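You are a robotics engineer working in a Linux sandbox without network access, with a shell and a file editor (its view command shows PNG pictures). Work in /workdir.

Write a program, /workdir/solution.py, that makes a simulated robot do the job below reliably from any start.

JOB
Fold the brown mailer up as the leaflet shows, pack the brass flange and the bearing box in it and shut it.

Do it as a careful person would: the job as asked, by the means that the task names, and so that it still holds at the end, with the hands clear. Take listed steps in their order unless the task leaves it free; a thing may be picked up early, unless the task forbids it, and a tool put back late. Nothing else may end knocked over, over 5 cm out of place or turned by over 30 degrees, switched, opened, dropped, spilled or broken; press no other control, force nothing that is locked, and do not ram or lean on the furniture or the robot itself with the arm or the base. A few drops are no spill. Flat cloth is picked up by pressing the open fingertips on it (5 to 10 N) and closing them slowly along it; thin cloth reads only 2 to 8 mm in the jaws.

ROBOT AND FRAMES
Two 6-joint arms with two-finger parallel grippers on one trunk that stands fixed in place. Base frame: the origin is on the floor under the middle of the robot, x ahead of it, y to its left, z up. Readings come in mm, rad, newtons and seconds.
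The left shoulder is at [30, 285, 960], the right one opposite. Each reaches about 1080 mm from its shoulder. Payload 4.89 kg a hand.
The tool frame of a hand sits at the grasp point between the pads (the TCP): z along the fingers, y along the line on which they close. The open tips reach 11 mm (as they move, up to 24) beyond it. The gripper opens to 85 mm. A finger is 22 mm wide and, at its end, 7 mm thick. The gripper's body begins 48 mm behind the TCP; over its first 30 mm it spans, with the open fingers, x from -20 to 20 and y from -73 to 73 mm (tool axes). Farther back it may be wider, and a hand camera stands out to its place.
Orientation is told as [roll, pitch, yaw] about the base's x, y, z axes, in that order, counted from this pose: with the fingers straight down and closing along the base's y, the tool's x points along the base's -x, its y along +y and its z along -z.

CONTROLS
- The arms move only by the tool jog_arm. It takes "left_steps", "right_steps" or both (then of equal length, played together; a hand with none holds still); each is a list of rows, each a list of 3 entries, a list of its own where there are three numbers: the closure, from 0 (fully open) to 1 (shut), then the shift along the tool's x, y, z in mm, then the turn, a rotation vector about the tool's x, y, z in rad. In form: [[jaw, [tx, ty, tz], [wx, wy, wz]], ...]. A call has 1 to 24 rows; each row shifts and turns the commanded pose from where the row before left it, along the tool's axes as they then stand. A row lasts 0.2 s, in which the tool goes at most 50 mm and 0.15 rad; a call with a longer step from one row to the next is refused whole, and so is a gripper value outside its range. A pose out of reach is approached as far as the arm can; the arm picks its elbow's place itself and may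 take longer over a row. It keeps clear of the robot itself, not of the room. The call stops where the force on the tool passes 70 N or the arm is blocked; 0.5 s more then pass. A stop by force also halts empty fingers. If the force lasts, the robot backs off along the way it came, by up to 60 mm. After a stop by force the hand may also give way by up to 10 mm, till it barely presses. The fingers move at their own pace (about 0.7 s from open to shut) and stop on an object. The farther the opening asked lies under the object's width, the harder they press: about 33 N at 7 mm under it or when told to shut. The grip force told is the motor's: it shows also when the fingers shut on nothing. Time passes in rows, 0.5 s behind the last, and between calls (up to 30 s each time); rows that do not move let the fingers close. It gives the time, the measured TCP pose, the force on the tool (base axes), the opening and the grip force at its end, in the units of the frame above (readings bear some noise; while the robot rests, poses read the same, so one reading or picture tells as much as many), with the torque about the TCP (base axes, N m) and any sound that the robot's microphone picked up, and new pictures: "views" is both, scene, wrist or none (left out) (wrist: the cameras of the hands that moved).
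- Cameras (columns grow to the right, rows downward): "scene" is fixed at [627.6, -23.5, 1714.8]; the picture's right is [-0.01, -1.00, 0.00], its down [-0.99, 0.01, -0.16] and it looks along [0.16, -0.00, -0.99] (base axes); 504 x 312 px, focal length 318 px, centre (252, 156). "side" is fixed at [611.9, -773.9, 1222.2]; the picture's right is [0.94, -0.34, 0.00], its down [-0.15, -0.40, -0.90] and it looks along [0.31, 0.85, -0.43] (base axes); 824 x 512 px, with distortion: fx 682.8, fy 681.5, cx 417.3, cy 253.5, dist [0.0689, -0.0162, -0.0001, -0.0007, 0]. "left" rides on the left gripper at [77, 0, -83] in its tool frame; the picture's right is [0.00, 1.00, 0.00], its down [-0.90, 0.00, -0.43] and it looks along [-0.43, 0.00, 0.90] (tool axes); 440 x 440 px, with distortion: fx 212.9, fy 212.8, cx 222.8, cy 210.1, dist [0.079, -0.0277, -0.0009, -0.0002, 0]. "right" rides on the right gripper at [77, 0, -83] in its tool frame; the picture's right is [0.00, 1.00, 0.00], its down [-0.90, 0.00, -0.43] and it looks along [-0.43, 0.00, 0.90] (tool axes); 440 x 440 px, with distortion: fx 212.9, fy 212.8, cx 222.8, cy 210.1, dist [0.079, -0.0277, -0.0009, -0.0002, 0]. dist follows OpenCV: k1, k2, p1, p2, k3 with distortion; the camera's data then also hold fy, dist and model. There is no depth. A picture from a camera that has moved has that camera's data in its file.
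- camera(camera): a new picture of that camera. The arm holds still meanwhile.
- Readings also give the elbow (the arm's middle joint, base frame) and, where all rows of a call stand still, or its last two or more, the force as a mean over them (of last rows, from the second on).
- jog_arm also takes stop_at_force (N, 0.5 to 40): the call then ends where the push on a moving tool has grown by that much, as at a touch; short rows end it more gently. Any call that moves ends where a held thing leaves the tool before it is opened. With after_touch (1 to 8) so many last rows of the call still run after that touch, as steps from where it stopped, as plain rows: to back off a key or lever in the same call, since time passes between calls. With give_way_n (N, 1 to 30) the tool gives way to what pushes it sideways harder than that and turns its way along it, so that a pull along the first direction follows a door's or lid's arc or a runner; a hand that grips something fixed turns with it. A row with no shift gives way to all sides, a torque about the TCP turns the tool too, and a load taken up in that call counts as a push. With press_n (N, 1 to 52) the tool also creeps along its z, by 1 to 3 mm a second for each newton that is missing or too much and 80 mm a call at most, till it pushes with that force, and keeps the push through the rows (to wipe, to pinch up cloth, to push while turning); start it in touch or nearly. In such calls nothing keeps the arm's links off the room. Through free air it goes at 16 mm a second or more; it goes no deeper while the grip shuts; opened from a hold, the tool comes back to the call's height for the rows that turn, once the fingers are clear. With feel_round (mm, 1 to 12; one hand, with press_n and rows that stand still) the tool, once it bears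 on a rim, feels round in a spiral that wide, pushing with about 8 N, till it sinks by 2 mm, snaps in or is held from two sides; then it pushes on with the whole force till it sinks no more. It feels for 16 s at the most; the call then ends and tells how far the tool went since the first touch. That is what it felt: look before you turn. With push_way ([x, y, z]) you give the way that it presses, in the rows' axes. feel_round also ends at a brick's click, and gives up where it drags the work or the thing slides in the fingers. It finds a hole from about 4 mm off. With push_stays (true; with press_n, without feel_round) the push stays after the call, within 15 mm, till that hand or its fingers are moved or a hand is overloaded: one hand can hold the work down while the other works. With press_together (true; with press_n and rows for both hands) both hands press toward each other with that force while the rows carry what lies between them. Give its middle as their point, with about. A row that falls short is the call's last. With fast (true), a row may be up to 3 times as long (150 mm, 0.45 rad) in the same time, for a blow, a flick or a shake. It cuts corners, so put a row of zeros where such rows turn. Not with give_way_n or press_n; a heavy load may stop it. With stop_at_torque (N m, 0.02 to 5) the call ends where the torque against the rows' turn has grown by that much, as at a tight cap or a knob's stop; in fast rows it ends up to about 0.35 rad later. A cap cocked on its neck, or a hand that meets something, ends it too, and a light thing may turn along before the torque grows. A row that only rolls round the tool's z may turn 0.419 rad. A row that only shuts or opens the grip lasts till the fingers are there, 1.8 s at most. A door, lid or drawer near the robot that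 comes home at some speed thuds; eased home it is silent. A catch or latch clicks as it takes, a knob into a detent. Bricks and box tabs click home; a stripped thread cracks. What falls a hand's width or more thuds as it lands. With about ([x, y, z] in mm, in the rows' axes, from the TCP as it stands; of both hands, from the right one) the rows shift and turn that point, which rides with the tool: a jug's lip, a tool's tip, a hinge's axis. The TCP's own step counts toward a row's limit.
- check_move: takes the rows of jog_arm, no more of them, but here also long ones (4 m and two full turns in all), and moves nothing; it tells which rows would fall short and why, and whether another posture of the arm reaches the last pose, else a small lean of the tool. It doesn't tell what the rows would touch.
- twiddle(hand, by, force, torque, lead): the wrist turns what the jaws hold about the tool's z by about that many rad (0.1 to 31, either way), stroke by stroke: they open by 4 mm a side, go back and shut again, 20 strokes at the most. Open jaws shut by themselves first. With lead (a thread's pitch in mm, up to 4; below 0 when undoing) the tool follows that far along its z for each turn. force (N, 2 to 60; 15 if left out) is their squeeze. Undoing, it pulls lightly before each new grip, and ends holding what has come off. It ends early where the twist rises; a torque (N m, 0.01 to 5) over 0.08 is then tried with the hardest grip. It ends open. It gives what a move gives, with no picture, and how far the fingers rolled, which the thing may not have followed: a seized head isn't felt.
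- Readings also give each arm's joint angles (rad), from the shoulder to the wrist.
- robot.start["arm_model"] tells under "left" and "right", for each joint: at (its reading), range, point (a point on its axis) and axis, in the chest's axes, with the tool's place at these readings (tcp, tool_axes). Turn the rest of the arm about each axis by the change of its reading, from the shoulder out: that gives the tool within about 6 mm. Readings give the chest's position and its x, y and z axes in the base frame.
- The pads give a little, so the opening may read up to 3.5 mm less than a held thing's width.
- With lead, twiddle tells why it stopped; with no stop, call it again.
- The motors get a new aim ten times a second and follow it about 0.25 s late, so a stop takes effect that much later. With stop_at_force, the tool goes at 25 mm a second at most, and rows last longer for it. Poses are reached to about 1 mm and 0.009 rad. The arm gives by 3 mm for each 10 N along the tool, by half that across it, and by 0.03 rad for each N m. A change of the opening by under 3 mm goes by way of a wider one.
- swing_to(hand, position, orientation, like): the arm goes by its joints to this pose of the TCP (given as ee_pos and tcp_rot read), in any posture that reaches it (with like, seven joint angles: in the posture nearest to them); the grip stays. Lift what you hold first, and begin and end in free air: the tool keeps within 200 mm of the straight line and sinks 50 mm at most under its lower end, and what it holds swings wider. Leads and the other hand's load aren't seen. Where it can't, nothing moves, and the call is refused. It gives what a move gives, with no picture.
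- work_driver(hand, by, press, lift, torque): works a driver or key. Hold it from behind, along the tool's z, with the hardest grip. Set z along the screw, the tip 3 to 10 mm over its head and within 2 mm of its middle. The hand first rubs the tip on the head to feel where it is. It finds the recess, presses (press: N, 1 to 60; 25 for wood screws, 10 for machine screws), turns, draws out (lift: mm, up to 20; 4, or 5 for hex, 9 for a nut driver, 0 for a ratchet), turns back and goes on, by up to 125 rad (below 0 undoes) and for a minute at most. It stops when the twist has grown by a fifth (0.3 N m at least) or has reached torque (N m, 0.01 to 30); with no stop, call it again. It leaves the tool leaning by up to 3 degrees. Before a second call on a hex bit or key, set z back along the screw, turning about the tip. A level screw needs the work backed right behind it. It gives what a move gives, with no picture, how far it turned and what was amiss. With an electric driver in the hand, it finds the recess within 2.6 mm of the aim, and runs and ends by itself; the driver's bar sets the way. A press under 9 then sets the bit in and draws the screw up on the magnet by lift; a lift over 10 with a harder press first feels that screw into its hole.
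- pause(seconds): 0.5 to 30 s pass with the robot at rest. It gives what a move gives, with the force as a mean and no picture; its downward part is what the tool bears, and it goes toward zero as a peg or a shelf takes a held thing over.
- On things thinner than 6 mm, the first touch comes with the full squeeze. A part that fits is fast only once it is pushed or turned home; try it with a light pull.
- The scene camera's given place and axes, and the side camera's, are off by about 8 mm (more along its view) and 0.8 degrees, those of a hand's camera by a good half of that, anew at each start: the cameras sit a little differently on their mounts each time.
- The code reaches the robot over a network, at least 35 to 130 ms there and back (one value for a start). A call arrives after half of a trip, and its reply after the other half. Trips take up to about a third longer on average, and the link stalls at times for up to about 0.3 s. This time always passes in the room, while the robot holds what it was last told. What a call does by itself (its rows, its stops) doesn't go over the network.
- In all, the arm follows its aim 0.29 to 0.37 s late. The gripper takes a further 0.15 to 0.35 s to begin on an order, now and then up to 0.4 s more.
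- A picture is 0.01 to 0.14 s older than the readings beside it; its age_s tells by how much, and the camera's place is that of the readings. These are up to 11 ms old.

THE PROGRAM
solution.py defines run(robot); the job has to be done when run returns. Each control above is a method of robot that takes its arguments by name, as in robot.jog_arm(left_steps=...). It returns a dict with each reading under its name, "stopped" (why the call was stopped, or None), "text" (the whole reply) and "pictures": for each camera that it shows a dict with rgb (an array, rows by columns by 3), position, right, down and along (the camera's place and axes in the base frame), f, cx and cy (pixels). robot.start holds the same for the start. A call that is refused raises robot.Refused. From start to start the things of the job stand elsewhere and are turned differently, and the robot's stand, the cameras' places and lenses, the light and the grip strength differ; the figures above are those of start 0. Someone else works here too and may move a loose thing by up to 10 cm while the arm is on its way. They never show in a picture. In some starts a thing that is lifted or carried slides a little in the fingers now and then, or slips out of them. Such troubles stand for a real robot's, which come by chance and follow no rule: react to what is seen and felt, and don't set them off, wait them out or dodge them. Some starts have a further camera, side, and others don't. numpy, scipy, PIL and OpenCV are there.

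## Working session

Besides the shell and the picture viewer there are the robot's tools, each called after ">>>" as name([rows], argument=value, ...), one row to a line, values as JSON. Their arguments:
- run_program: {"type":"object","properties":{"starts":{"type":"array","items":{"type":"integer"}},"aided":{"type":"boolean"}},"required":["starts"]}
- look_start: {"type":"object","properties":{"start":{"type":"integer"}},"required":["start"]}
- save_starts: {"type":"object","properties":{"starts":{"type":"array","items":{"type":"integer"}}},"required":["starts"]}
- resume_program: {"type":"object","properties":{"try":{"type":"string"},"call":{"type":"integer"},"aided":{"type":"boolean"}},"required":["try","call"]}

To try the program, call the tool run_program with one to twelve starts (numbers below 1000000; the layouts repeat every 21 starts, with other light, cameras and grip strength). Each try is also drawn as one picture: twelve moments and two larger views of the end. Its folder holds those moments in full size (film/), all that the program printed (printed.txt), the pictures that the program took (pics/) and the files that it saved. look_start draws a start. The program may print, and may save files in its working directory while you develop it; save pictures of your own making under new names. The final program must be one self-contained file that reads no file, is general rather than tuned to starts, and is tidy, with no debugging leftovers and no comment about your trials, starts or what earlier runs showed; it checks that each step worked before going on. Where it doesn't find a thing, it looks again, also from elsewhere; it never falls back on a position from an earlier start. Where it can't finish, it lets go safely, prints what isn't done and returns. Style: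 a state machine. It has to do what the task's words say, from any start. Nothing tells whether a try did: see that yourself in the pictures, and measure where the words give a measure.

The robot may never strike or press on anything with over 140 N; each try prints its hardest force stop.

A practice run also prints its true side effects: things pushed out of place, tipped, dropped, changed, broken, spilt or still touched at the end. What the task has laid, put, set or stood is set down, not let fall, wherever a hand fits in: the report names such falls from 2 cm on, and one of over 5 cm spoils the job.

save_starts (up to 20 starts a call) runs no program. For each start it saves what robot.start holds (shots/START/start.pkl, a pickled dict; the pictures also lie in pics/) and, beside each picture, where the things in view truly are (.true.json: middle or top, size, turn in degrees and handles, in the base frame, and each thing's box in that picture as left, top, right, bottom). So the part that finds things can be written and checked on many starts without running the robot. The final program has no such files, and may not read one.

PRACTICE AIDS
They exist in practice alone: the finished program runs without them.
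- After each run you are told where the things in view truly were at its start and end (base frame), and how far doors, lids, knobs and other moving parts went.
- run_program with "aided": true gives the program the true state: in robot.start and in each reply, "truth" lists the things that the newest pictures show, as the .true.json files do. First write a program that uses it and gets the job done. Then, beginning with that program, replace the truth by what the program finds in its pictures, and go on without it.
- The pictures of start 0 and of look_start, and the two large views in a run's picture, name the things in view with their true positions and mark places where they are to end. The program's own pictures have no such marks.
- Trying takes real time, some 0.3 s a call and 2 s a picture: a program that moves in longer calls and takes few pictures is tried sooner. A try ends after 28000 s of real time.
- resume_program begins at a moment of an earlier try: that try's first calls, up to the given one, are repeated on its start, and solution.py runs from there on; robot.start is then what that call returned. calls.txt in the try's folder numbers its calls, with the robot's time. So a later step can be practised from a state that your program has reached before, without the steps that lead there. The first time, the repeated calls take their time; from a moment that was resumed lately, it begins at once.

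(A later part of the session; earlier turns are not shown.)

View /workdir/view/a.png

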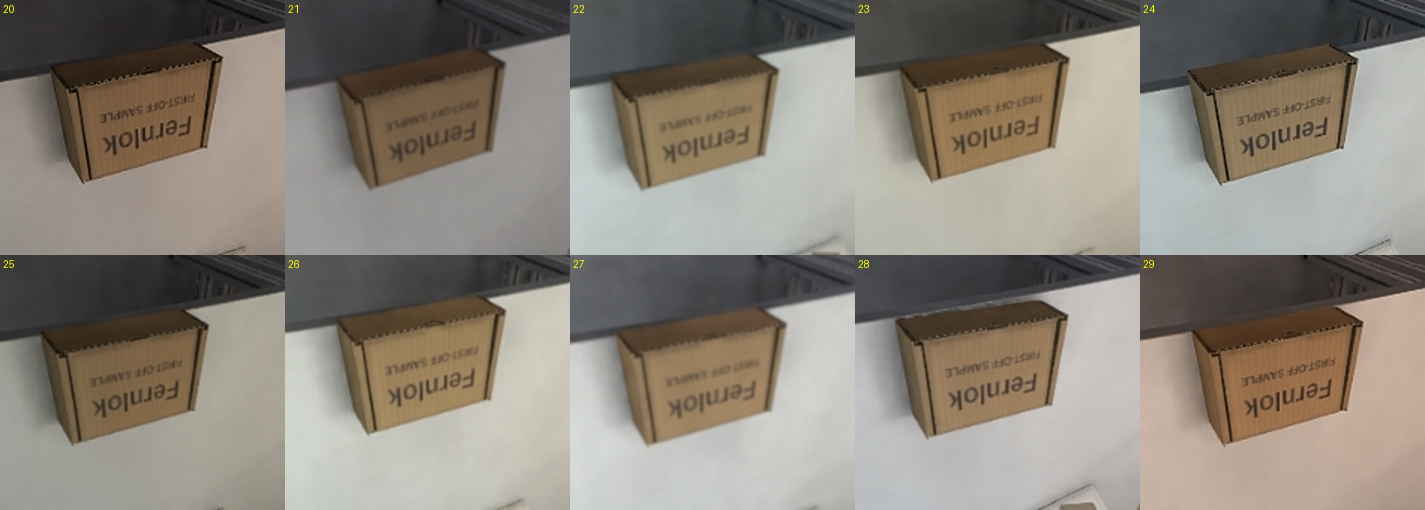

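View /workdir/runs/054_start20/film.png

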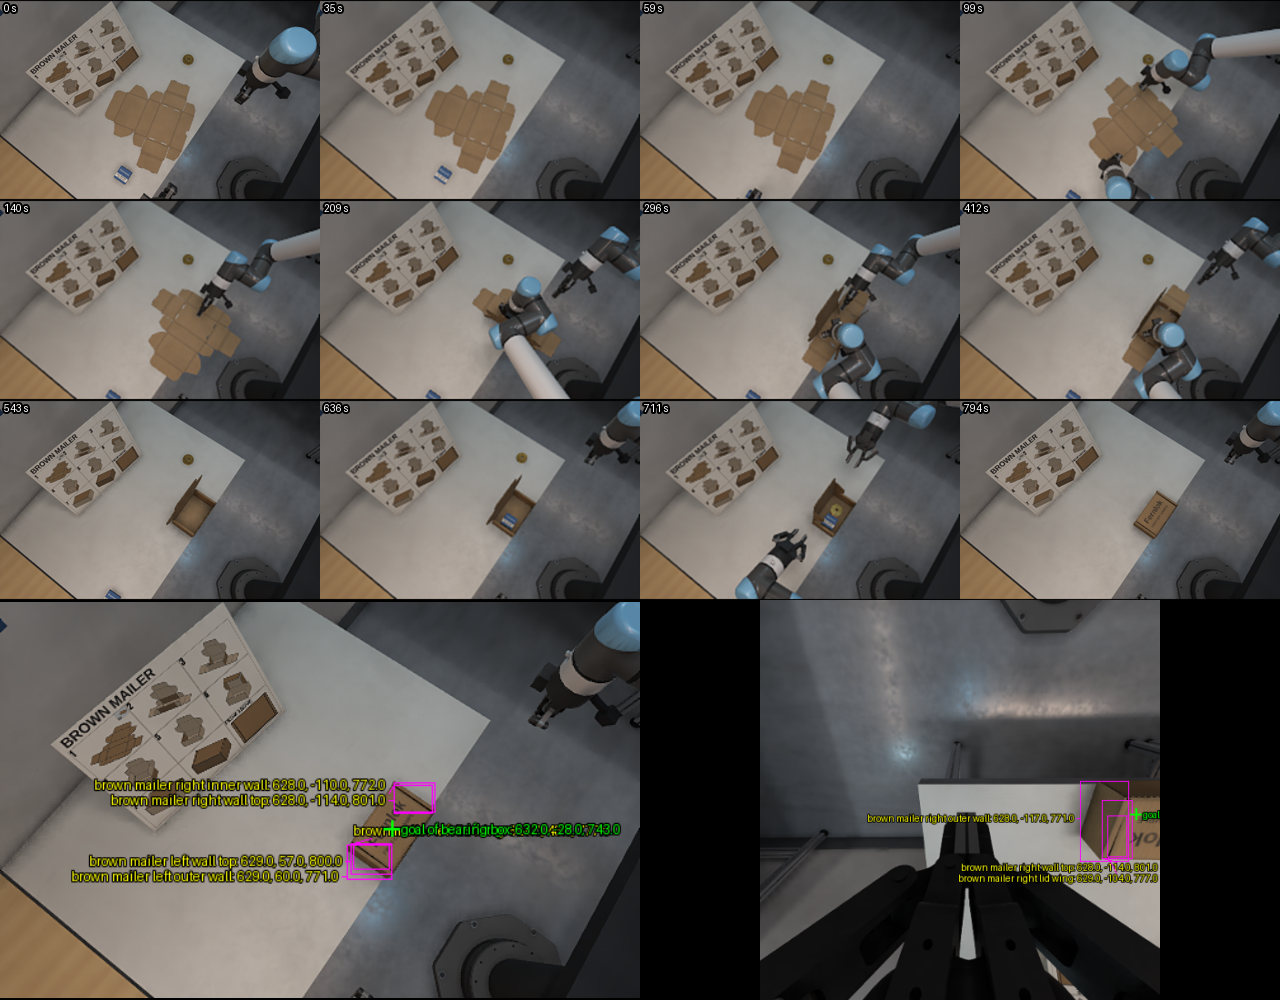

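>>> run_program(starts=[30,31,32,33,34,35,36,37,38,39,40])

```text
start 30: the program ran to its end; ended at 808 s after 424 calls; force stops 0; side effects: none; picture: runs/055_start30/film.png
truly, at the start (base frame, mm): brown mailer middle [796.0, 144.0, 741.0], turned -83.0 degrees; brass flange middle [908.0, -208.0, 748.0], turned -27.0 degrees; brown mailer inside top [800.0, 144.0, 743.0], turned -83.0 degrees; bearing box middle [903.0, 314.0, 749.0], turned -121.0 degrees; brown mailer left inner wall middle [773.0, 325.0, 741.0], turned to 0.0 degrees (shut 90.0, open 0.0); brown mailer left front ear middle [701.0, 241.0, 741.0], turned to -0.0 degrees (shut 90.0, open 0.0); brown mailer left wall top middle [777.0, 293.0, 741.0], turned to 0.0 degrees (shut 90.0, open 0.0); brown mailer left outer wall middle [781.0, 261.0, 741.0], turned to -0.0 degrees (shut 90.0, open 0.0); brown mailer left back ear middle [864.0, 262.0, 741.0], turned to 0.0 degrees (shut 90.0, open 0.0); brown mailer front wall middle [714.0, 133.0, 741.0], turned to 0.0 degrees (shut 90.0, open 0.0); brown mailer right front ear middle [729.0, 25.0, 741.0], turned to -0.0 degrees (shut 90.0, open 0.0); brown mailer right inner wall middle [820.0, -38.0, 741.0], turned to 0.0 degrees (shut 90.0, open 0.0); brown mailer back wall middle [879.0, 154.0, 741.0], turned to -0.0 degrees (shut 90.0, open 0.0); brown mailer left lid wing middle [948.0, 263.0, 741.0], turned to 0.0 degrees (shut 90.0, open 0.0); brown mailer right wall top middle [816.0, -6.0, 741.0], turned to 0.0 degrees (shut 90.0, open 0.0); brown mailer right outer wall middle [812.0, 27.0, 741.0], turned to -0.0 degrees (shut 90.0, open 0.0)
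truly, at the end (base frame, mm): brown mailer middle [733.0, -28.0, 741.0], turned -89.0 degrees; brass flange middle [732.0, -56.0, 751.0], turned -44.0 degrees; brown mailer inside top [737.0, -28.0, 743.0], turned -89.0 degrees; bearing box middle [732.0, 10.0, 752.0], turned -89.0 degrees; brown mailer right front ear middle [703.0, -114.0, 770.0], turned to 89.5 degrees (shut 90.0, open 0.0); brown mailer right wall top middle [734.0, -113.0, 801.0], turned to 89.9 degrees (shut 90.0, open 0.0); brown mailer right outer wall middle [734.0, -117.0, 771.0], turned to 89.5 degrees (shut 90.0, open 0.0); brown mailer right inner wall middle [734.0, -110.0, 772.0], turned to 89.4 degrees (shut 90.0, open 0.0); brown mailer right lid wing middle [735.0, -104.0, 777.0], turned to 91.9 degrees (shut 90.0, open 0.0); brown mailer right back ear middle [764.0, -113.0, 769.0], turned to 89.5 degrees (shut 90.0, open 0.0); brown mailer left front ear middle [701.0, 56.0, 770.0], turned to 89.5 degrees (shut 90.0, open 0.0); brown mailer left wall top middle [731.0, 57.0, 800.0], turned to 91.0 degrees (shut 90.0, open 0.0); brown mailer front wall middle [678.0, -29.0, 771.0], turned to 89.1 degrees (shut 90.0, open 0.0); brown mailer tuck flap middle [681.0, -29.0, 770.0], turned to 88.3 degrees (shut 90.0, open 0.0); brown mailer left outer wall middle [731.0, 60.0, 771.0], turned to 89.5 degrees (shut 90.0, open 0.0); brown mailer left inner wall middle [731.0, 53.0, 771.0], turned to 88.3 degrees (shut 90.0, open 0.0)
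truly, parts that move: brown mailer left inner wall turns from 90 (shut) to 0 (open) degrees: 0 at the start, 0 to 109.7 on the way, 88.3 at the end; brown mailer left front ear turns from 90 (shut) to 0 (open) degrees: -0 at the start, -28.9 to 144.1 on the way, 89.5 at the end; brown mailer left wall top turns from 90 (shut) to 0 (open) degrees: 0 at the start, 0 to 96.6 on the way, 91 at the end; brown mailer left outer wall turns from 90 (shut) to 0 (open) degrees: -0 at the start, -2 to 90.4 on the way, 89.5 at the end; brown mailer left back ear turns from 90 (shut) to 0 (open) degrees: 0 at the start, -27 to 141.8 on the way, 89.5 at the end; brown mailer front wall turns from 90 (shut) to 0 (open) degrees: 0 at the start, -0.1 to 147.2 on the way, 89.1 at the end; brown mailer right front ear turns from 90 (shut) to 0 (open) degrees: -0 at the start, -28.9 to 144.5 on the way, 89.5 at the end; brown mailer right inner wall turns from 90 (shut) to 0 (open) degrees: 0 at the start, 0 to 109.7 on the way, 89.4 at the end
The mailer is folded, packed and shut.

start 31: the program ran to its end; ended at 787 s after 393 calls; force stops 0; side effects: none; picture: runs/055_start31/film.png
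truly, at the start (base frame, mm): brown mailer middle [794.0, 44.0, 741.0], turned -180.0 degrees; brass flange middle [700.0, -276.0, 748.0], turned 26.0 degrees; brown mailer inside top [794.0, 40.0, 743.0], turned -180.0 degrees; bearing box middle [904.0, 351.0, 749.0], turned -171.0 degrees; brown mailer right lid wing middle [696.0, -122.0, 741.0], turned to 0.0 degrees (shut 90.0, open 0.0); brown mailer right back ear middle [686.0, -39.0, 741.0], turned to 0.0 degrees (shut 90.0, open 0.0); brown mailer right inner wall middle [611.0, 44.0, 741.0], turned to -0.0 degrees (shut 90.0, open 0.0); brown mailer right front ear middle [685.0, 126.0, 741.0], turned to -0.0 degrees (shut 90.0, open 0.0); brown mailer right wall top middle [643.0, 44.0, 741.0], turned to -0.0 degrees (shut 90.0, open 0.0); brown mailer right outer wall middle [676.0, 44.0, 741.0], turned to -0.0 degrees (shut 90.0, open 0.0); brown mailer lid middle [794.0, -122.0, 741.0], turned to -0.0 degrees (shut 90.0, open 0.0); brown mailer tuck flap middle [794.0, -200.0, 741.0], turned to -0.0 degrees (shut 90.0, open 0.0); brown mailer back wall middle [794.0, -40.0, 741.0], turned to -0.0 degrees (shut 90.0, open 0.0)
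truly, at the end (base frame, mm): brown mailer middle [680.0, -26.0, 741.0], turned -88.0 degrees; brass flange middle [680.0, -53.0, 751.0], turned 21.0 degrees; brown mailer inside top [684.0, -26.0, 743.0], turned -88.0 degrees; bearing box middle [677.0, 13.0, 752.0], turned -177.0 degrees; brown mailer right wall top middle [682.0, -111.0, 800.0], turned to 90.5 degrees (shut 90.0, open 0.0); brown mailer right front ear middle [652.0, -112.0, 770.0], turned to 89.5 degrees (shut 90.0, open 0.0); brown mailer right outer wall middle [682.0, -114.0, 771.0], turned to 89.5 degrees (shut 90.0, open 0.0); brown mailer right inner wall middle [682.0, -107.0, 771.0], turned to 88.8 degrees (shut 90.0, open 0.0); brown mailer right lid wing middle [683.0, -101.0, 777.0], turned to 95.3 degrees (shut 90.0, open 0.0); brown mailer right back ear middle [712.0, -110.0, 769.0], turned to 89.5 degrees (shut 90.0, open 0.0); brown mailer left wall top middle [677.0, 60.0, 800.0], turned to 90.9 degrees (shut 90.0, open 0.0); brown mailer left front ear middle [646.0, 58.0, 770.0], turned to 89.5 degrees (shut 90.0, open 0.0); brown mailer left outer wall middle [677.0, 63.0, 771.0], turned to 89.5 degrees (shut 90.0, open 0.0); brown mailer left inner wall middle [677.0, 56.0, 771.0], turned to 88.4 degrees (shut 90.0, open 0.0); brown mailer left lid wing middle [678.0, 50.0, 777.0], turned to 94.3 degrees (shut 90.0, open 0.0); brown mailer front wall middle [625.0, -27.0, 771.0], turned to 89.1 degrees (shut 90.0, open 0.0)
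truly, parts that move: brown mailer right lid wing turns from 90 (shut) to 0 (open) degrees: 0 at the start, 0 to 170.4 on the way, 95.3 at the end; brown mailer right back ear turns from 90 (shut) to 0 (open) degrees: 0 at the start, -27.8 to 145.2 on the way, 89.5 at the end; brown mailer right inner wall turns from 90 (shut) to 0 (open) degrees: -0 at the start, -0 to 110 on the way, 88.8 at the end; brown mailer right front ear turns from 90 (shut) to 0 (open) degrees: -0 at the start, -29.3 to 143.5 on the way, 89.5 at the end; brown mailer right wall top turns from 90 (shut) to 0 (open) degrees: -0 at the start, -0 to 98 on the way, 90.5 at the end; brown mailer right outer wall turns from 90 (shut) to 0 (open) degrees: -0 at the start, -2 to 90.4 on the way, 89.5 at the end; brown mailer lid turns from 90 (shut) to 0 (open) degrees: -0 at the start, -2.7 to 91.2 on the way, 91.2 at the end; brown mailer tuck flap turns from 90 (shut) to 0 (open) degrees: -0 at the start, -0 to 116.4 on the way, 88.3 at the end
The mailer is folded, packed and shut.

start 32: the program ran to its end; ended at 805 s after 417 calls; force stops 0; side effects: none; picture: runs/055_start32/film.png
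truly, at the start (base frame, mm): brown mailer middle [842.0, 162.0, 741.0], turned 132.0 degrees; brass flange middle [772.0, -263.0, 748.0], turned -179.0 degrees; brown mailer inside top [839.0, 160.0, 743.0], turned 132.0 degrees; bearing box middle [766.0, 397.0, 749.0], turned 29.0 degrees; brown mailer tuck flap middle [660.0, 1.0, 741.0], turned to -0.0 degrees (shut 90.0, open 0.0); brown mailer right inner wall middle [721.0, 299.0, 741.0], turned to 0.0 degrees (shut 90.0, open 0.0); brown mailer right wall top middle [742.0, 275.0, 741.0], turned to 0.0 degrees (shut 90.0, open 0.0); brown mailer right back ear middle [709.0, 189.0, 741.0], turned to 0.0 degrees (shut 90.0, open 0.0); brown mailer right outer wall middle [764.0, 250.0, 741.0], turned to -0.0 degrees (shut 90.0, open 0.0); brown mailer right lid wing middle [653.0, 126.0, 741.0], turned to 0.0 degrees (shut 90.0, open 0.0); brown mailer left lid wing middle [784.0, -22.0, 741.0], turned to 0.0 degrees (shut 90.0, open 0.0); brown mailer lid middle [719.0, 52.0, 741.0], turned to -0.0 degrees (shut 90.0, open 0.0); brown mailer right front ear middle [832.0, 298.0, 741.0], turned to -0.0 degrees (shut 90.0, open 0.0)
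truly, at the end (base frame, mm): brown mailer middle [730.0, -28.0, 741.0], turned -90.0 degrees; brass flange middle [724.0, -56.0, 751.0], turned 167.0 degrees; brown mailer inside top [734.0, -28.0, 743.0], turned -90.0 degrees; bearing box middle [728.0, 10.0, 752.0], turned 1.0 degrees; brown mailer right front ear middle [700.0, -113.0, 770.0], turned to 89.5 degrees (shut 90.0, open 0.0); brown mailer right wall top middle [730.0, -113.0, 800.0], turned to 91.4 degrees (shut 90.0, open 0.0); brown mailer right outer wall middle [730.0, -117.0, 771.0], turned to 89.5 degrees (shut 90.0, open 0.0); brown mailer right inner wall middle [730.0, -109.0, 771.0], turned to 87.9 degrees (shut 90.0, open 0.0); brown mailer right lid wing middle [731.0, -104.0, 777.0], turned to 93.3 degrees (shut 90.0, open 0.0); brown mailer right back ear middle [760.0, -113.0, 769.0], turned to 89.5 degrees (shut 90.0, open 0.0); brown mailer left front ear middle [699.0, 57.0, 770.0], turned to 89.5 degrees (shut 90.0, open 0.0); brown mailer left wall top middle [730.0, 57.0, 801.0], turned to 88.8 degrees (shut 90.0, open 0.0); brown mailer front wall middle [676.0, -28.0, 771.0], turned to 89.1 degrees (shut 90.0, open 0.0); brown mailer left outer wall middle [730.0, 60.0, 771.0], turned to 89.5 degrees (shut 90.0, open 0.0); brown mailer tuck flap middle [679.0, -28.0, 770.0], turned to 88.3 degrees (shut 90.0, open 0.0); brown mailer left inner wall middle [730.0, 53.0, 772.0], turned to 90.5 degrees (shut 90.0, open 0.0)
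truly, parts that move: brown mailer tuck flap turns from 90 (shut) to 0 (open) degrees: -0 at the start, -0.4 to 115.9 on the way, 88.3 at the end; brown mailer right inner wall turns from 90 (shut) to 0 (open) degrees: 0 at the start, 0 to 108.8 on the way, 87.9 at the end; brown mailer right wall top turns from 90 (shut) to 0 (open) degrees: 0 at the start, 0 to 93.4 on the way, 91.4 at the end; brown mailer right back ear turns from 90 (shut) to 0 (open) degrees: 0 at the start, -27.3 to 141.4 on the way, 89.5 at the end; brown mailer right outer wall turns from 90 (shut) to 0 (open) degrees: -0 at the start, -2 to 90.4 on the way, 89.5 at the end; brown mailer right lid wing turns from 90 (shut) to 0 (open) degrees: 0 at the start, -0.3 to 165.3 on the way, 93.3 at the end; brown mailer left lid wing turns from 90 (shut) to 0 (open) degrees: 0 at the start, -1.2 to 160.5 on the way, 93.2 at the end; brown mailer lid turns from 90 (shut) to 0 (open) degrees: -0 at the start, -1.6 to 91.2 on the way, 91.2 at the end
The mailer is folded, packed and shut.

start 33: the program ran to its end; ended at 783 s after 400 calls; force stops 0; side effects: none; picture: runs/055_start33/film.png
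truly, at the start (base frame, mm): brown mailer middle [804.0, 152.0, 741.0], turned -143.0 degrees; brass flange middle [694.0, -120.0, 748.0], turned 162.0 degrees; brown mailer inside top [807.0, 149.0, 743.0], turned -143.0 degrees; bearing box middle [745.0, 466.0, 749.0], turned -107.0 degrees; brown mailer front wall middle [754.0, 218.0, 741.0], turned to 0.0 degrees (shut 90.0, open 0.0); brown mailer right inner wall middle [658.0, 41.0, 741.0], turned to 0.0 degrees (shut 90.0, open 0.0); brown mailer right front ear middle [668.0, 152.0, 741.0], turned to -0.0 degrees (shut 90.0, open 0.0); brown mailer left front ear middle [842.0, 283.0, 741.0], turned to -0.0 degrees (shut 90.0, open 0.0); brown mailer right wall top middle [684.0, 61.0, 741.0], turned to 0.0 degrees (shut 90.0, open 0.0); brown mailer right outer wall middle [710.0, 81.0, 741.0], turned to -0.0 degrees (shut 90.0, open 0.0); brown mailer right back ear middle [767.0, 21.0, 741.0], turned to 0.0 degrees (shut 90.0, open 0.0); brown mailer right lid wing middle [826.0, -40.0, 741.0], turned to 0.0 degrees (shut 90.0, open 0.0); brown mailer left outer wall middle [899.0, 223.0, 741.0], turned to -0.0 degrees (shut 90.0, open 0.0)
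truly, at the end (base frame, mm): brown mailer middle [632.0, -32.0, 741.0], turned -89.0 degrees; brass flange middle [630.0, -58.0, 751.0], turned 149.0 degrees; brown mailer inside top [636.0, -32.0, 743.0], turned -89.0 degrees; bearing box middle [631.0, 7.0, 752.0], turned -89.0 degrees; brown mailer right wall top middle [634.0, -117.0, 800.0], turned to 91.7 degrees (shut 90.0, open 0.0); brown mailer right front ear middle [603.0, -117.0, 770.0], turned to 89.5 degrees (shut 90.0, open 0.0); brown mailer right outer wall middle [634.0, -120.0, 771.0], turned to 89.5 degrees (shut 90.0, open 0.0); brown mailer right inner wall middle [634.0, -113.0, 771.0], turned to 87.6 degrees (shut 90.0, open 0.0); brown mailer right lid wing middle [634.0, -107.0, 777.0], turned to 93.4 degrees (shut 90.0, open 0.0); brown mailer right back ear middle [663.0, -116.0, 769.0], turned to 89.5 degrees (shut 90.0, open 0.0); brown mailer left wall top middle [631.0, 54.0, 800.0], turned to 91.1 degrees (shut 90.0, open 0.0); brown mailer left front ear middle [600.0, 53.0, 770.0], turned to 89.5 degrees (shut 90.0, open 0.0); brown mailer left outer wall middle [631.0, 57.0, 771.0], turned to 89.5 degrees (shut 90.0, open 0.0); brown mailer left inner wall middle [631.0, 50.0, 771.0], turned to 88.2 degrees (shut 90.0, open 0.0); brown mailer left lid wing middle [632.0, 45.0, 777.0], turned to 92.4 degrees (shut 90.0, open 0.0); brown mailer front wall middle [578.0, -32.0, 771.0], turned to 89.1 degrees (shut 90.0, open 0.0)
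truly, parts that move: brown mailer front wall turns from 90 (shut) to 0 (open) degrees: 0 at the start, 0 to 151.2 on the way, 89.1 at the end; brown mailer right inner wall turns from 90 (shut) to 0 (open) degrees: 0 at the start, 0 to 109.1 on the way, 87.6 at the end; brown mailer right front ear turns from 90 (shut) to 0 (open) degrees: -0 at the start, -45.3 to 142.5 on the way, 89.5 at the end; brown mailer left front ear turns from 90 (shut) to 0 (open) degrees: -0 at the start, -45.3 to 145.2 on the way, 89.5 at the end; brown mailer right wall top turns from 90 (shut) to 0 (open) degrees: 0 at the start, 0 to 98 on the way, 91.7 at the end; brown mailer right outer wall turns from 90 (shut) to 0 (open) degrees: -0 at the start, -2 to 90.4 on the way, 89.5 at the end; brown mailer right back ear turns from 90 (shut) to 0 (open) degrees: 0 at the start, -28.1 to 141.9 on the way, 89.5 at the end; brown mailer right lid wing turns from 90 (shut) to 0 (open) degrees: 0 at the start, 0 to 165.7 on the way, 93.4 at the end
The mailer is folded, packed and shut.

start 34: the program ran to its end; ended at 777 s after 406 calls; force stops 0; side effects: none; picture: runs/055_start34/film.png
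truly, at the start (base frame, mm): brown mailer middle [687.0, 60.0, 741.0], turned -86.0 degrees; brass flange middle [866.0, -221.0, 748.0], turned 64.0 degrees; brown mailer inside top [691.0, 61.0, 743.0], turned -86.0 degrees; bearing box middle [841.0, 238.0, 749.0], turned -12.0 degrees; brown mailer left inner wall middle [674.0, 243.0, 741.0], turned to 0.0 degrees (shut 90.0, open 0.0); brown mailer left front ear middle [597.0, 163.0, 741.0], turned to -0.0 degrees (shut 90.0, open 0.0); brown mailer left wall top middle [676.0, 211.0, 741.0], turned to 0.0 degrees (shut 90.0, open 0.0); brown mailer left outer wall middle [679.0, 178.0, 741.0], turned to -0.0 degrees (shut 90.0, open 0.0); brown mailer right inner wall middle [701.0, -122.0, 741.0], turned to 0.0 degrees (shut 90.0, open 0.0); brown mailer right wall top middle [698.0, -90.0, 741.0], turned to 0.0 degrees (shut 90.0, open 0.0); brown mailer left back ear middle [761.0, 175.0, 741.0], turned to 0.0 degrees (shut 90.0, open 0.0); brown mailer right front ear middle [613.0, -54.0, 741.0], turned to -0.0 degrees (shut 90.0, open 0.0); brown mailer front wall middle [604.0, 54.0, 741.0], turned to 0.0 degrees (shut 90.0, open 0.0); brown mailer right outer wall middle [696.0, -57.0, 741.0], turned to -0.0 degrees (shut 90.0, open 0.0); brown mailer right back ear middle [777.0, -42.0, 741.0], turned to 0.0 degrees (shut 90.0, open 0.0); brown mailer left lid wing middle [846.0, 171.0, 741.0], turned to 0.0 degrees (shut 90.0, open 0.0)
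truly, at the end (base frame, mm): brown mailer middle [633.0, -29.0, 741.0], turned -90.0 degrees; brass flange middle [633.0, -54.0, 751.0], turned 49.0 degrees; brown mailer inside top [637.0, -29.0, 743.0], turned -90.0 degrees; bearing box middle [632.0, 9.0, 752.0], turned 1.0 degrees; brown mailer right wall top middle [633.0, -114.0, 801.0], turned to 88.3 degrees (shut 90.0, open 0.0); brown mailer right front ear middle [602.0, -114.0, 770.0], turned to 89.5 degrees (shut 90.0, open 0.0); brown mailer right outer wall middle [633.0, -117.0, 771.0], turned to 89.5 degrees (shut 90.0, open 0.0); brown mailer right inner wall middle [633.0, -110.0, 772.0], turned to 91.0 degrees (shut 90.0, open 0.0); brown mailer right lid wing middle [633.0, -105.0, 777.0], turned to 91.6 degrees (shut 90.0, open 0.0); brown mailer right back ear middle [662.0, -114.0, 769.0], turned to 89.5 degrees (shut 90.0, open 0.0); brown mailer left wall top middle [632.0, 56.0, 800.0], turned to 92.3 degrees (shut 90.0, open 0.0); brown mailer left front ear middle [602.0, 56.0, 770.0], turned to 89.5 degrees (shut 90.0, open 0.0); brown mailer left outer wall middle [632.0, 60.0, 771.0], turned to 89.5 degrees (shut 90.0, open 0.0); brown mailer left inner wall middle [632.0, 53.0, 771.0], turned to 87.0 degrees (shut 90.0, open 0.0); brown mailer left lid wing middle [633.0, 48.0, 777.0], turned to 91.2 degrees (shut 90.0, open 0.0); brown mailer front wall middle [578.0, -29.0, 771.0], turned to 89.1 degrees (shut 90.0, open 0.0)
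truly, parts that move: brown mailer left inner wall turns from 90 (shut) to 0 (open) degrees: 0 at the start, 0 to 109.4 on the way, 87 at the end; brown mailer left front ear turns from 90 (shut) to 0 (open) degrees: -0 at the start, -31.5 to 142.2 on the way, 89.5 at the end; brown mailer left wall top turns from 90 (shut) to 0 (open) degrees: 0 at the start, 0 to 98.2 on the way, 92.3 at the end; brown mailer left outer wall turns from 90 (shut) to 0 (open) degrees: -0 at the start, -1.9 to 90.4 on the way, 89.5 at the end; brown mailer right inner wall turns from 90 (shut) to 0 (open) degrees: 0 at the start, 0 to 108.8 on the way, 91 at the end; brown mailer right wall top turns from 90 (shut) to 0 (open) degrees: 0 at the start, -0.1 to 97.9 on the way, 88.3 at the end; brown mailer left back ear turns from 90 (shut) to 0 (open) degrees: 0 at the start, -27.1 to 139.6 on the way, 89.5 at the end; brown mailer right front ear turns from 90 (shut) to 0 (open) degrees: -0 at the start, -31.5 to 145.1 on the way, 89.5 at the end
The mailer is folded, packed and shut.

start 35: the program ran to its end; ended at 792 s after 402 calls; force stops 0; side effects: none; picture: runs/055_start35/film.png
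truly, at the start (base frame, mm): brown mailer middle [733.0, -41.0, 741.0], turned -78.0 degrees; brass flange middle [691.0, -246.0, 748.0], turned 73.0 degrees; brown mailer inside top [737.0, -40.0, 743.0], turned -78.0 degrees; bearing box middle [713.0, 321.0, 749.0], turned 34.0 degrees; brown mailer right front ear middle [676.0, -165.0, 741.0], turned to -0.0 degrees (shut 90.0, open 0.0); brown mailer right wall top middle [765.0, -188.0, 741.0], turned to 0.0 degrees (shut 90.0, open 0.0); brown mailer right inner wall middle [772.0, -220.0, 741.0], turned to 0.0 degrees (shut 90.0, open 0.0); brown mailer right outer wall middle [758.0, -156.0, 741.0], turned to -0.0 degrees (shut 90.0, open 0.0); brown mailer front wall middle [652.0, -59.0, 741.0], turned to 0.0 degrees (shut 90.0, open 0.0); brown mailer left inner wall middle [695.0, 138.0, 741.0], turned to 0.0 degrees (shut 90.0, open 0.0); brown mailer left wall top middle [701.0, 106.0, 741.0], turned to 0.0 degrees (shut 90.0, open 0.0); brown mailer right back ear middle [836.0, -130.0, 741.0], turned to 0.0 degrees (shut 90.0, open 0.0); brown mailer left outer wall middle [708.0, 74.0, 741.0], turned to -0.0 degrees (shut 90.0, open 0.0); brown mailer left front ear middle [630.0, 48.0, 741.0], turned to -0.0 degrees (shut 90.0, open 0.0); brown mailer back wall middle [815.0, -23.0, 741.0], turned to -0.0 degrees (shut 90.0, open 0.0); brown mailer left back ear middle [791.0, 83.0, 741.0], turned to 0.0 degrees (shut 90.0, open 0.0)
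truly, at the end (base frame, mm): brown mailer middle [625.0, -30.0, 741.0], turned -89.0 degrees; brass flange middle [624.0, -57.0, 751.0], turned 65.0 degrees; brown mailer inside top [629.0, -30.0, 743.0], turned -89.0 degrees; bearing box middle [623.0, 8.0, 752.0], turned 2.0 degrees; brown mailer right wall top middle [627.0, -115.0, 801.0], turned to 90.1 degrees (shut 90.0, open 0.0); brown mailer right front ear middle [596.0, -116.0, 770.0], turned to 89.5 degrees (shut 90.0, open 0.0); brown mailer right outer wall middle [627.0, -119.0, 771.0], turned to 89.5 degrees (shut 90.0, open 0.0); brown mailer right inner wall middle [627.0, -111.0, 772.0], turned to 89.2 degrees (shut 90.0, open 0.0); brown mailer right lid wing middle [627.0, -106.0, 777.0], turned to 93.1 degrees (shut 90.0, open 0.0); brown mailer right back ear middle [657.0, -115.0, 769.0], turned to 89.5 degrees (shut 90.0, open 0.0); brown mailer left wall top middle [623.0, 55.0, 801.0], turned to 89.9 degrees (shut 90.0, open 0.0); brown mailer left front ear middle [593.0, 54.0, 770.0], turned to 89.5 degrees (shut 90.0, open 0.0); brown mailer left outer wall middle [623.0, 58.0, 771.0], turned to 89.5 degrees (shut 90.0, open 0.0); brown mailer left inner wall middle [623.0, 51.0, 772.0], turned to 89.4 degrees (shut 90.0, open 0.0); brown mailer left lid wing middle [624.0, 45.0, 777.0], turned to 95.4 degrees (shut 90.0, open 0.0); brown mailer lid middle [625.0, -30.0, 798.0], turned to 91.2 degrees (shut 90.0, open 0.0)
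truly, parts that move: brown mailer right front ear turns from 90 (shut) to 0 (open) degrees: -0 at the start, -30.5 to 142 on the way, 89.5 at the end; brown mailer right wall top turns from 90 (shut) to 0 (open) degrees: 0 at the start, -0.1 to 94.6 on the way, 90.1 at the end; brown mailer right inner wall turns from 90 (shut) to 0 (open) degrees: 0 at the start, 0 to 110 on the way, 89.2 at the end; brown mailer right outer wall turns from 90 (shut) to 0 (open) degrees: -0 at the start, -0.1 to 90.3 on the way, 89.5 at the end; brown mailer front wall turns from 90 (shut) to 0 (open) degrees: 0 at the start, -0.1 to 147.6 on the way, 88.8 at the end; brown mailer left inner wall turns from 90 (shut) to 0 (open) degrees: 0 at the start, 0 to 109.1 on the way, 89.4 at the end; brown mailer left wall top turns from 90 (shut) to 0 (open) degrees: 0 at the start, 0 to 95.2 on the way, 89.9 at the end; brown mailer right back ear turns from 90 (shut) to 0 (open) degrees: 0 at the start, -27.9 to 140.9 on the way, 89.5 at the end
clear_table: the brass flange is not in the jaws
The mailer is folded, packed and shut.

start 36: the program ran to its end; ended at 747 s after 398 calls; force stops 0; side effects: none; picture: runs/055_start36/film.png
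truly, at the start (base frame, mm): brown mailer middle [822.0, -24.0, 741.0], turned 34.0 degrees; brass flange middle [965.0, -266.0, 748.0], turned -52.0 degrees; brown mailer inside top [820.0, -21.0, 743.0], turned 34.0 degrees; bearing box middle [941.0, 232.0, 749.0], turned 75.0 degrees; brown mailer left inner wall middle [669.0, -125.0, 741.0], turned to -0.0 degrees (shut 90.0, open 0.0); brown mailer left front ear middle [777.0, -153.0, 741.0], turned to -0.0 degrees (shut 90.0, open 0.0); brown mailer left wall top middle [696.0, -108.0, 741.0], turned to -0.0 degrees (shut 90.0, open 0.0); brown mailer left outer wall middle [724.0, -89.0, 741.0], turned to -0.0 degrees (shut 90.0, open 0.0); brown mailer left back ear middle [686.0, -16.0, 741.0], turned to 0.0 degrees (shut 90.0, open 0.0); brown mailer front wall middle [868.0, -93.0, 741.0], turned to 0.0 degrees (shut 90.0, open 0.0)
truly, at the end (base frame, mm): brown mailer middle [730.0, -31.0, 741.0], turned -90.0 degrees; brass flange middle [729.0, -58.0, 751.0], turned -62.0 degrees; brown mailer inside top [734.0, -31.0, 743.0], turned -90.0 degrees; bearing box middle [727.0, 7.0, 752.0], turned 91.0 degrees; brown mailer right front ear middle [700.0, -116.0, 770.0], turned to 89.5 degrees (shut 90.0, open 0.0); brown mailer right wall top middle [731.0, -116.0, 801.0], turned to 89.8 degrees (shut 90.0, open 0.0); brown mailer right outer wall middle [731.0, -120.0, 771.0], turned to 89.5 degrees (shut 90.0, open 0.0); brown mailer right inner wall middle [731.0, -112.0, 772.0], turned to 89.5 degrees (shut 90.0, open 0.0); brown mailer right lid wing middle [731.0, -107.0, 777.0], turned to 94.1 degrees (shut 90.0, open 0.0); brown mailer right back ear middle [760.0, -116.0, 769.0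], turned to 89.5 degrees (shut 90.0, open 0.0); brown mailer left front ear middle [699.0, 54.0, 770.0], turned to 89.5 degrees (shut 90.0, open 0.0); brown mailer left wall top middle [729.0, 54.0, 801.0], turned to 88.9 degrees (shut 90.0, open 0.0); brown mailer front wall middle [675.0, -31.0, 771.0], turned to 89.0 degrees (shut 90.0, open 0.0); brown mailer tuck flap middle [679.0, -31.0, 770.0], turned to 88.3 degrees (shut 90.0, open 0.0); brown mailer left outer wall middle [729.0, 57.0, 771.0], turned to 89.5 degrees (shut 90.0, open 0.0); brown mailer left inner wall middle [729.0, 50.0, 772.0], turned to 90.4 degrees (shut 90.0, open 0.0)
truly, parts that move: brown mailer left inner wall turns from 90 (shut) to 0 (open) degrees: -0 at the start, -0 to 110.2 on the way, 90.4 at the end; brown mailer left front ear turns from 90 (shut) to 0 (open) degrees: -0 at the start, -27.9 to 145.2 on the way, 89.5 at the end; brown mailer left wall top turns from 90 (shut) to 0 (open) degrees: -0 at the start, -0 to 94.6 on the way, 88.9 at the end; brown mailer left outer wall turns from 90 (shut) to 0 (open) degrees: -0 at the start, -2 to 90.4 on the way, 89.5 at the end; brown mailer left back ear turns from 90 (shut) to 0 (open) degrees: 0 at the start, -27.2 to 142.9 on the way, 89.5 at the end; brown mailer front wall turns from 90 (shut) to 0 (open) degrees: 0 at the start, -0.1 to 147 on the way, 89 at the end; brown mailer tuck flap turns from 90 (shut) to 0 (open) degrees: -0 at the start, -0 to 127.9 on the way, 88.3 at the end; brown mailer left lid wing turns from 90 (shut) to 0 (open) degrees: 0 at the start, -1.1 to 168.2 on the way, 93.8 at the end
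The mailer is folded, packed and shut.

start 37: the program ran to its end; ended at 758 s after 404 calls; force stops 0; side effects: none; picture: runs/055_start37/film.png
truly, at the start (base frame, mm): brown mailer middle [803.0, 0.0, 741.0], turned 154.0 degrees; brass flange middle [641.0, -332.0, 748.0], turned 114.0 degrees; brown mailer inside top [801.0, -4.0, 743.0], turned 154.0 degrees; bearing box middle [647.0, 249.0, 749.0], turned -79.0 degrees; brown mailer right lid wing middle [642.0, -106.0, 741.0], turned to 0.0 degrees (shut 90.0, open 0.0); brown mailer tuck flap middle [696.0, -219.0, 741.0], turned to -0.0 degrees (shut 90.0, open 0.0); brown mailer right inner wall middle [638.0, 80.0, 741.0], turned to 0.0 degrees (shut 90.0, open 0.0); brown mailer lid middle [731.0, -149.0, 741.0], turned to -0.0 degrees (shut 90.0, open 0.0); brown mailer right wall top middle [667.0, 66.0, 741.0], turned to 0.0 degrees (shut 90.0, open 0.0); brown mailer right back ear middle [669.0, -27.0, 741.0], turned to 0.0 degrees (shut 90.0, open 0.0); brown mailer right outer wall middle [697.0, 51.0, 741.0], turned to -0.0 degrees (shut 90.0, open 0.0); brown mailer right front ear middle [741.0, 121.0, 741.0], turned to -0.0 degrees (shut 90.0, open 0.0); brown mailer back wall middle [766.0, -76.0, 741.0], turned to -0.0 degrees (shut 90.0, open 0.0); brown mailer left lid wing middle [819.0, -193.0, 741.0], turned to 0.0 degrees (shut 90.0, open 0.0); brown mailer left back ear middle [865.0, -122.0, 741.0], turned to 0.0 degrees (shut 90.0, open 0.0); brown mailer front wall middle [839.0, 74.0, 741.0], turned to 0.0 degrees (shut 90.0, open 0.0)
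truly, at the end (base frame, mm): brown mailer middle [632.0, -30.0, 741.0], turned -89.0 degrees; brass flange middle [632.0, -58.0, 751.0], turned 106.0 degrees; brown mailer inside top [636.0, -29.0, 743.0], turned -89.0 degrees; bearing box middle [629.0, 7.0, 752.0], turned -88.0 degrees; brown mailer right wall top middle [633.0, -115.0, 800.0], turned to 91.5 degrees (shut 90.0, open 0.0); brown mailer right front ear middle [603.0, -115.0, 770.0], turned to 89.5 degrees (shut 90.0, open 0.0); brown mailer right outer wall middle [633.0, -118.0, 771.0], turned to 89.5 degrees (shut 90.0, open 0.0); brown mailer right inner wall middle [633.0, -111.0, 771.0], turned to 87.8 degrees (shut 90.0, open 0.0); brown mailer right lid wing middle [634.0, -105.0, 777.0], turned to 93.5 degrees (shut 90.0, open 0.0); brown mailer right back ear middle [663.0, -114.0, 769.0], turned to 89.5 degrees (shut 90.0, open 0.0); brown mailer left wall top middle [631.0, 56.0, 801.0], turned to 89.4 degrees (shut 90.0, open 0.0); brown mailer left front ear middle [601.0, 55.0, 770.0], turned to 89.5 degrees (shut 90.0, open 0.0); brown mailer left outer wall middle [631.0, 59.0, 771.0], turned to 89.5 degrees (shut 90.0, open 0.0); brown mailer left inner wall middle [631.0, 52.0, 772.0], turned to 89.9 degrees (shut 90.0, open 0.0); brown mailer left lid wing middle [632.0, 47.0, 777.0], turned to 92.5 degrees (shut 90.0, open 0.0); brown mailer front wall middle [578.0, -30.0, 771.0], turned to 89.1 degrees (shut 90.0, open 0.0)
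truly, parts that move: brown mailer right lid wing turns from 90 (shut) to 0 (open) degrees: 0 at the start, -0.7 to 165.2 on the way, 93.5 at the end; brown mailer tuck flap turns from 90 (shut) to 0 (open) degrees: -0 at the start, -0.1 to 114.3 on the way, 88.3 at the end; brown mailer right inner wall turns from 90 (shut) to 0 (open) degrees: 0 at the start, 0 to 109 on the way, 87.8 at the end; brown mailer lid turns from 90 (shut) to 0 (open) degrees: -0 at the start, -2.5 to 91.2 on the way, 91.2 at the end; brown mailer right wall top turns from 90 (shut) to 0 (open) degrees: 0 at the start, 0 to 95.8 on the way, 91.5 at the end; brown mailer right back ear turns from 90 (shut) to 0 (open) degrees: 0 at the start, -28 to 142.5 on the way, 89.5 at the end; brown mailer right outer wall turns from 90 (shut) to 0 (open) degrees: -0 at the start, -2 to 90.4 on the way, 89.5 at the end; brown mailer right front ear turns from 90 (shut) to 0 (open) degrees: -0 at the start, -29.1 to 141.5 on the way, 89.5 at the end
The mailer is folded, packed and shut.

start 38: the program ran to its end; ended at 820 s after 441 calls; force stops 0; side effects: none; picture: runs/055_start38/film.png
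truly, at the start (base frame, mm): brown mailer middle [803.0, -155.0, 741.0], turned 8.0 degrees; brass flange middle [779.0, -345.0, 748.0], turned 138.0 degrees; brown mailer inside top [802.0, -151.0, 743.0], turned 8.0 degrees; bearing box middle [720.0, 196.0, 749.0], turned 92.0 degrees; brown mailer tuck flap middle [768.0, 87.0, 741.0], turned to -0.0 degrees (shut 90.0, open 0.0); brown mailer left lid wing middle [682.0, -4.0, 741.0], turned to 0.0 degrees (shut 90.0, open 0.0); brown mailer left front ear middle [707.0, -251.0, 741.0], turned to -0.0 degrees (shut 90.0, open 0.0); brown mailer lid middle [779.0, 9.0, 741.0], turned to -0.0 degrees (shut 90.0, open 0.0); brown mailer left inner wall middle [621.0, -180.0, 741.0], turned to -0.0 degrees (shut 90.0, open 0.0); brown mailer left wall top middle [653.0, -176.0, 741.0], turned to -0.0 degrees (shut 90.0, open 0.0); brown mailer front wall middle [814.0, -237.0, 741.0], turned to 0.0 degrees (shut 90.0, open 0.0); brown mailer left outer wall middle [686.0, -171.0, 741.0], turned to -0.0 degrees (shut 90.0, open 0.0); brown mailer left back ear middle [683.0, -89.0, 741.0], turned to 0.0 degrees (shut 90.0, open 0.0); brown mailer right lid wing middle [877.0, 23.0, 741.0], turned to 0.0 degrees (shut 90.0, open 0.0); brown mailer back wall middle [791.0, -72.0, 741.0], turned to -0.0 degrees (shut 90.0, open 0.0); brown mailer right front ear middle [922.0, -221.0, 741.0], turned to -0.0 degrees (shut 90.0, open 0.0)
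truly, at the end (base frame, mm): brown mailer middle [681.0, -25.0, 741.0], turned -89.0 degrees; brass flange middle [680.0, -51.0, 751.0], turned 141.0 degrees; brown mailer inside top [685.0, -25.0, 743.0], turned -89.0 degrees; bearing box middle [678.0, 12.0, 752.0], turned 92.0 degrees; brown mailer right wall top middle [683.0, -110.0, 801.0], turned to 87.3 degrees (shut 90.0, open 0.0); brown mailer right front ear middle [652.0, -111.0, 770.0], turned to 89.5 degrees (shut 90.0, open 0.0); brown mailer right outer wall middle [683.0, -114.0, 771.0], turned to 89.5 degrees (shut 90.0, open 0.0); brown mailer right inner wall middle [683.0, -106.0, 772.0], turned to 91.9 degrees (shut 90.0, open 0.0); brown mailer right lid wing middle [683.0, -101.0, 777.0], turned to 92.6 degrees (shut 90.0, open 0.0); brown mailer right back ear middle [712.0, -109.0, 769.0], turned to 89.5 degrees (shut 90.0, open 0.0); brown mailer left wall top middle [679.0, 60.0, 800.0], turned to 90.8 degrees (shut 90.0, open 0.0); brown mailer left front ear middle [648.0, 59.0, 770.0], turned to 89.5 degrees (shut 90.0, open 0.0); brown mailer left outer wall middle [679.0, 64.0, 771.0], turned to 89.5 degrees (shut 90.0, open 0.0); brown mailer left inner wall middle [679.0, 56.0, 771.0], turned to 88.5 degrees (shut 90.0, open 0.0); brown mailer left lid wing middle [680.0, 50.0, 777.0], turned to 94.7 degrees (shut 90.0, open 0.0); brown mailer front wall middle [627.0, -26.0, 771.0], turned to 89.1 degrees (shut 90.0, open 0.0)
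truly, parts that move: brown mailer tuck flap turns from 90 (shut) to 0 (open) degrees: -0 at the start, -0 to 115.7 on the way, 88.3 at the end; brown mailer left lid wing turns from 90 (shut) to 0 (open) degrees: 0 at the start, -0.3 to 165.9 on the way, 94.7 at the end; brown mailer left front ear turns from 90 (shut) to 0 (open) degrees: -0 at the start, -37 to 141.2 on the way, 89.5 at the end; brown mailer lid turns from 90 (shut) to 0 (open) degrees: -0 at the start, -2.9 to 91.3 on the way, 91.2 at the end; brown mailer left inner wall turns from 90 (shut) to 0 (open) degrees: -0 at the start, -0 to 110.4 on the way, 88.5 at the end; brown mailer left wall top turns from 90 (shut) to 0 (open) degrees: -0 at the start, -0 to 95.5 on the way, 90.8 at the end; brown mailer front wall turns from 90 (shut) to 0 (open) degrees: 0 at the start, -0.1 to 149.1 on the way, 89.1 at the end; brown mailer left outer wall turns from 90 (shut) to 0 (open) degrees: -0 at the start, -1.9 to 90.4 on the way, 89.5 at the end
clear_table: the bearing box is not in the jaws
The mailer is folded, packed and shut.

start 39: the program ran to its end; ended at 904 s after 467 calls; force stops 0; side effects: none; picture: runs/055_start39/film.png
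truly, at the start (base frame, mm): brown mailer middle [834.0, -82.0, 741.0], turned 50.0 degrees; brass flange middle [858.0, -298.0, 748.0], turned -90.0 degrees; brown mailer inside top [831.0, -80.0, 743.0], turned 50.0 degrees; bearing box middle [862.0, 354.0, 749.0], turned -136.0 degrees; brown mailer left inner wall middle [717.0, -223.0, 741.0], turned to 0.0 degrees (shut 90.0, open 0.0); brown mailer left wall top middle [738.0, -198.0, 741.0], turned to 0.0 degrees (shut 90.0, open 0.0); brown mailer left outer wall middle [759.0, -173.0, 741.0], turned to -0.0 degrees (shut 90.0, open 0.0); brown mailer left back ear middle [702.0, -113.0, 741.0], turned to 0.0 degrees (shut 90.0, open 0.0); brown mailer left front ear middle [828.0, -218.0, 741.0], turned to -0.0 degrees (shut 90.0, open 0.0); brown mailer left lid wing middle [644.0, -52.0, 741.0], turned to 0.0 degrees (shut 90.0, open 0.0); brown mailer back wall middle [770.0, -29.0, 741.0], turned to -0.0 degrees (shut 90.0, open 0.0); brown mailer front wall middle [898.0, -135.0, 741.0], turned to 0.0 degrees (shut 90.0, open 0.0); brown mailer lid middle [707.0, 23.0, 741.0], turned to -0.0 degrees (shut 90.0, open 0.0); brown mailer tuck flap middle [647.0, 73.0, 741.0], turned to -0.0 degrees (shut 90.0, open 0.0)
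truly, at the end (base frame, mm): brown mailer middle [728.0, -30.0, 741.0], turned -90.0 degrees; brass flange middle [730.0, -57.0, 751.0], turned -99.0 degrees; brown mailer inside top [732.0, -30.0, 743.0], turned -90.0 degrees; bearing box middle [731.0, 9.0, 752.0], turned -90.0 degrees; brown mailer right front ear middle [696.0, -115.0, 770.0], turned to 89.5 degrees (shut 90.0, open 0.0); brown mailer right wall top middle [727.0, -115.0, 801.0], turned to 89.4 degrees (shut 90.0, open 0.0); brown mailer right outer wall middle [727.0, -118.0, 771.0], turned to 89.5 degrees (shut 90.0, open 0.0); brown mailer right inner wall middle [727.0, -111.0, 772.0], turned to 89.9 degrees (shut 90.0, open 0.0); brown mailer right lid wing middle [728.0, -106.0, 777.0], turned to 92.1 degrees (shut 90.0, open 0.0); brown mailer right back ear middle [757.0, -115.0, 769.0], turned to 89.5 degrees (shut 90.0, open 0.0); brown mailer left front ear middle [698.0, 55.0, 770.0], turned to 89.5 degrees (shut 90.0, open 0.0); brown mailer left wall top middle [729.0, 55.0, 801.0], turned to 87.5 degrees (shut 90.0, open 0.0); brown mailer front wall middle [673.0, -29.0, 771.0], turned to 88.8 degrees (shut 90.0, open 0.0); brown mailer tuck flap middle [676.0, -30.0, 770.0], turned to 88.3 degrees (shut 90.0, open 0.0); brown mailer left outer wall middle [729.0, 59.0, 771.0], turned to 89.5 degrees (shut 90.0, open 0.0); brown mailer left inner wall middle [729.0, 51.0, 772.0], turned to 91.8 degrees (shut 90.0, open 0.0)
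truly, parts that move: brown mailer left inner wall turns from 90 (shut) to 0 (open) degrees: 0 at the start, 0 to 109.5 on the way, 91.8 at the end; brown mailer left wall top turns from 90 (shut) to 0 (open) degrees: 0 at the start, 0 to 94.2 on the way, 87.5 at the end; brown mailer left outer wall turns from 90 (shut) to 0 (open) degrees: -0 at the start, -2 to 90.4 on the way, 89.5 at the end; brown mailer left back ear turns from 90 (shut) to 0 (open) degrees: 0 at the start, -26.8 to 145.2 on the way, 89.5 at the end; brown mailer left front ear turns from 90 (shut) to 0 (open) degrees: -0 at the start, -28.4 to 144.2 on the way, 89.5 at the end; brown mailer left lid wing turns from 90 (shut) to 0 (open) degrees: 0 at the start, -1.4 to 165.4 on the way, 93 at the end; brown mailer back wall turns from 90 (shut) to 0 (open) degrees: -0 at the start, -0 to 147.6 on the way, 91.3 at the end; brown mailer front wall turns from 90 (shut) to 0 (open) degrees: 0 at the start, -0.1 to 147.1 on the way, 88.8 at the end
sides: the tabs were not heard to click home
sides: the side wall does not roll over
The mailer is folded, packed and shut.

start 40: the program ran to its end; ended at 782 s after 416 calls; force stops 0; side effects: none; picture: runs/055_start40/film.png
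truly, at the start (base frame, mm): brown mailer middle [784.0, 19.0, 741.0], turned -25.0 degrees; brass flange middle [764.0, -259.0, 748.0], turned 171.0 degrees; brown mailer inside top [785.0, 23.0, 743.0], turned -25.0 degrees; bearing box middle [730.0, 310.0, 749.0], turned 135.0 degrees; brown mailer left inner wall middle [618.0, 98.0, 741.0], turned to 0.0 degrees (shut 90.0, open 0.0); brown mailer left back ear middle [721.0, 140.0, 741.0], turned to 0.0 degrees (shut 90.0, open 0.0); brown mailer left lid wing middle [766.0, 211.0, 741.0], turned to 0.0 degrees (shut 90.0, open 0.0); brown mailer left wall top middle [647.0, 84.0, 741.0], turned to 0.0 degrees (shut 90.0, open 0.0); brown mailer left outer wall middle [677.0, 70.0, 741.0], turned to -0.0 degrees (shut 90.0, open 0.0); brown mailer left front ear middle [650.0, -8.0, 741.0], turned to -0.0 degrees (shut 90.0, open 0.0); brown mailer front wall middle [748.0, -56.0, 741.0], turned to 0.0 degrees (shut 90.0, open 0.0); brown mailer lid middle [855.0, 168.0, 741.0], turned to -0.0 degrees (shut 90.0, open 0.0); brown mailer back wall middle [820.0, 95.0, 741.0], turned to -0.0 degrees (shut 90.0, open 0.0); brown mailer tuck flap middle [888.0, 239.0, 741.0], turned to -0.0 degrees (shut 90.0, open 0.0); brown mailer right front ear middle [846.0, -102.0, 741.0], turned to -0.0 degrees (shut 90.0, open 0.0)
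truly, at the end (base frame, mm): brown mailer middle [628.0, -26.0, 741.0], turned -90.0 degrees; brass flange middle [628.0, -55.0, 751.0], turned 157.0 degrees; brown mailer inside top [632.0, -26.0, 743.0], turned -90.0 degrees; bearing box middle [626.0, 12.0, 752.0], turned 179.0 degrees; brown mailer right wall top middle [627.0, -111.0, 801.0], turned to 87.6 degrees (shut 90.0, open 0.0); brown mailer right front ear middle [597.0, -111.0, 770.0], turned to 89.5 degrees (shut 90.0, open 0.0); brown mailer right outer wall middle [627.0, -114.0, 771.0], turned to 89.5 degrees (shut 90.0, open 0.0); brown mailer right inner wall middle [627.0, -107.0, 772.0], turned to 91.7 degrees (shut 90.0, open 0.0); brown mailer right lid wing middle [628.0, -101.0, 777.0], turned to 94.2 degrees (shut 90.0, open 0.0); brown mailer right back ear middle [657.0, -111.0, 769.0], turned to 89.5 degrees (shut 90.0, open 0.0); brown mailer left wall top middle [628.0, 59.0, 801.0], turned to 89.3 degrees (shut 90.0, open 0.0); brown mailer left front ear middle [598.0, 59.0, 770.0], turned to 89.5 degrees (shut 90.0, open 0.0); brown mailer left outer wall middle [629.0, 63.0, 771.0], turned to 89.5 degrees (shut 90.0, open 0.0); brown mailer left inner wall middle [628.0, 55.0, 772.0], turned to 90.0 degrees (shut 90.0, open 0.0); brown mailer left lid wing middle [629.0, 50.0, 777.0], turned to 92.5 degrees (shut 90.0, open 0.0); brown mailer left back ear middle [658.0, 59.0, 769.0], turned to 89.5 degrees (shut 90.0, open 0.0)
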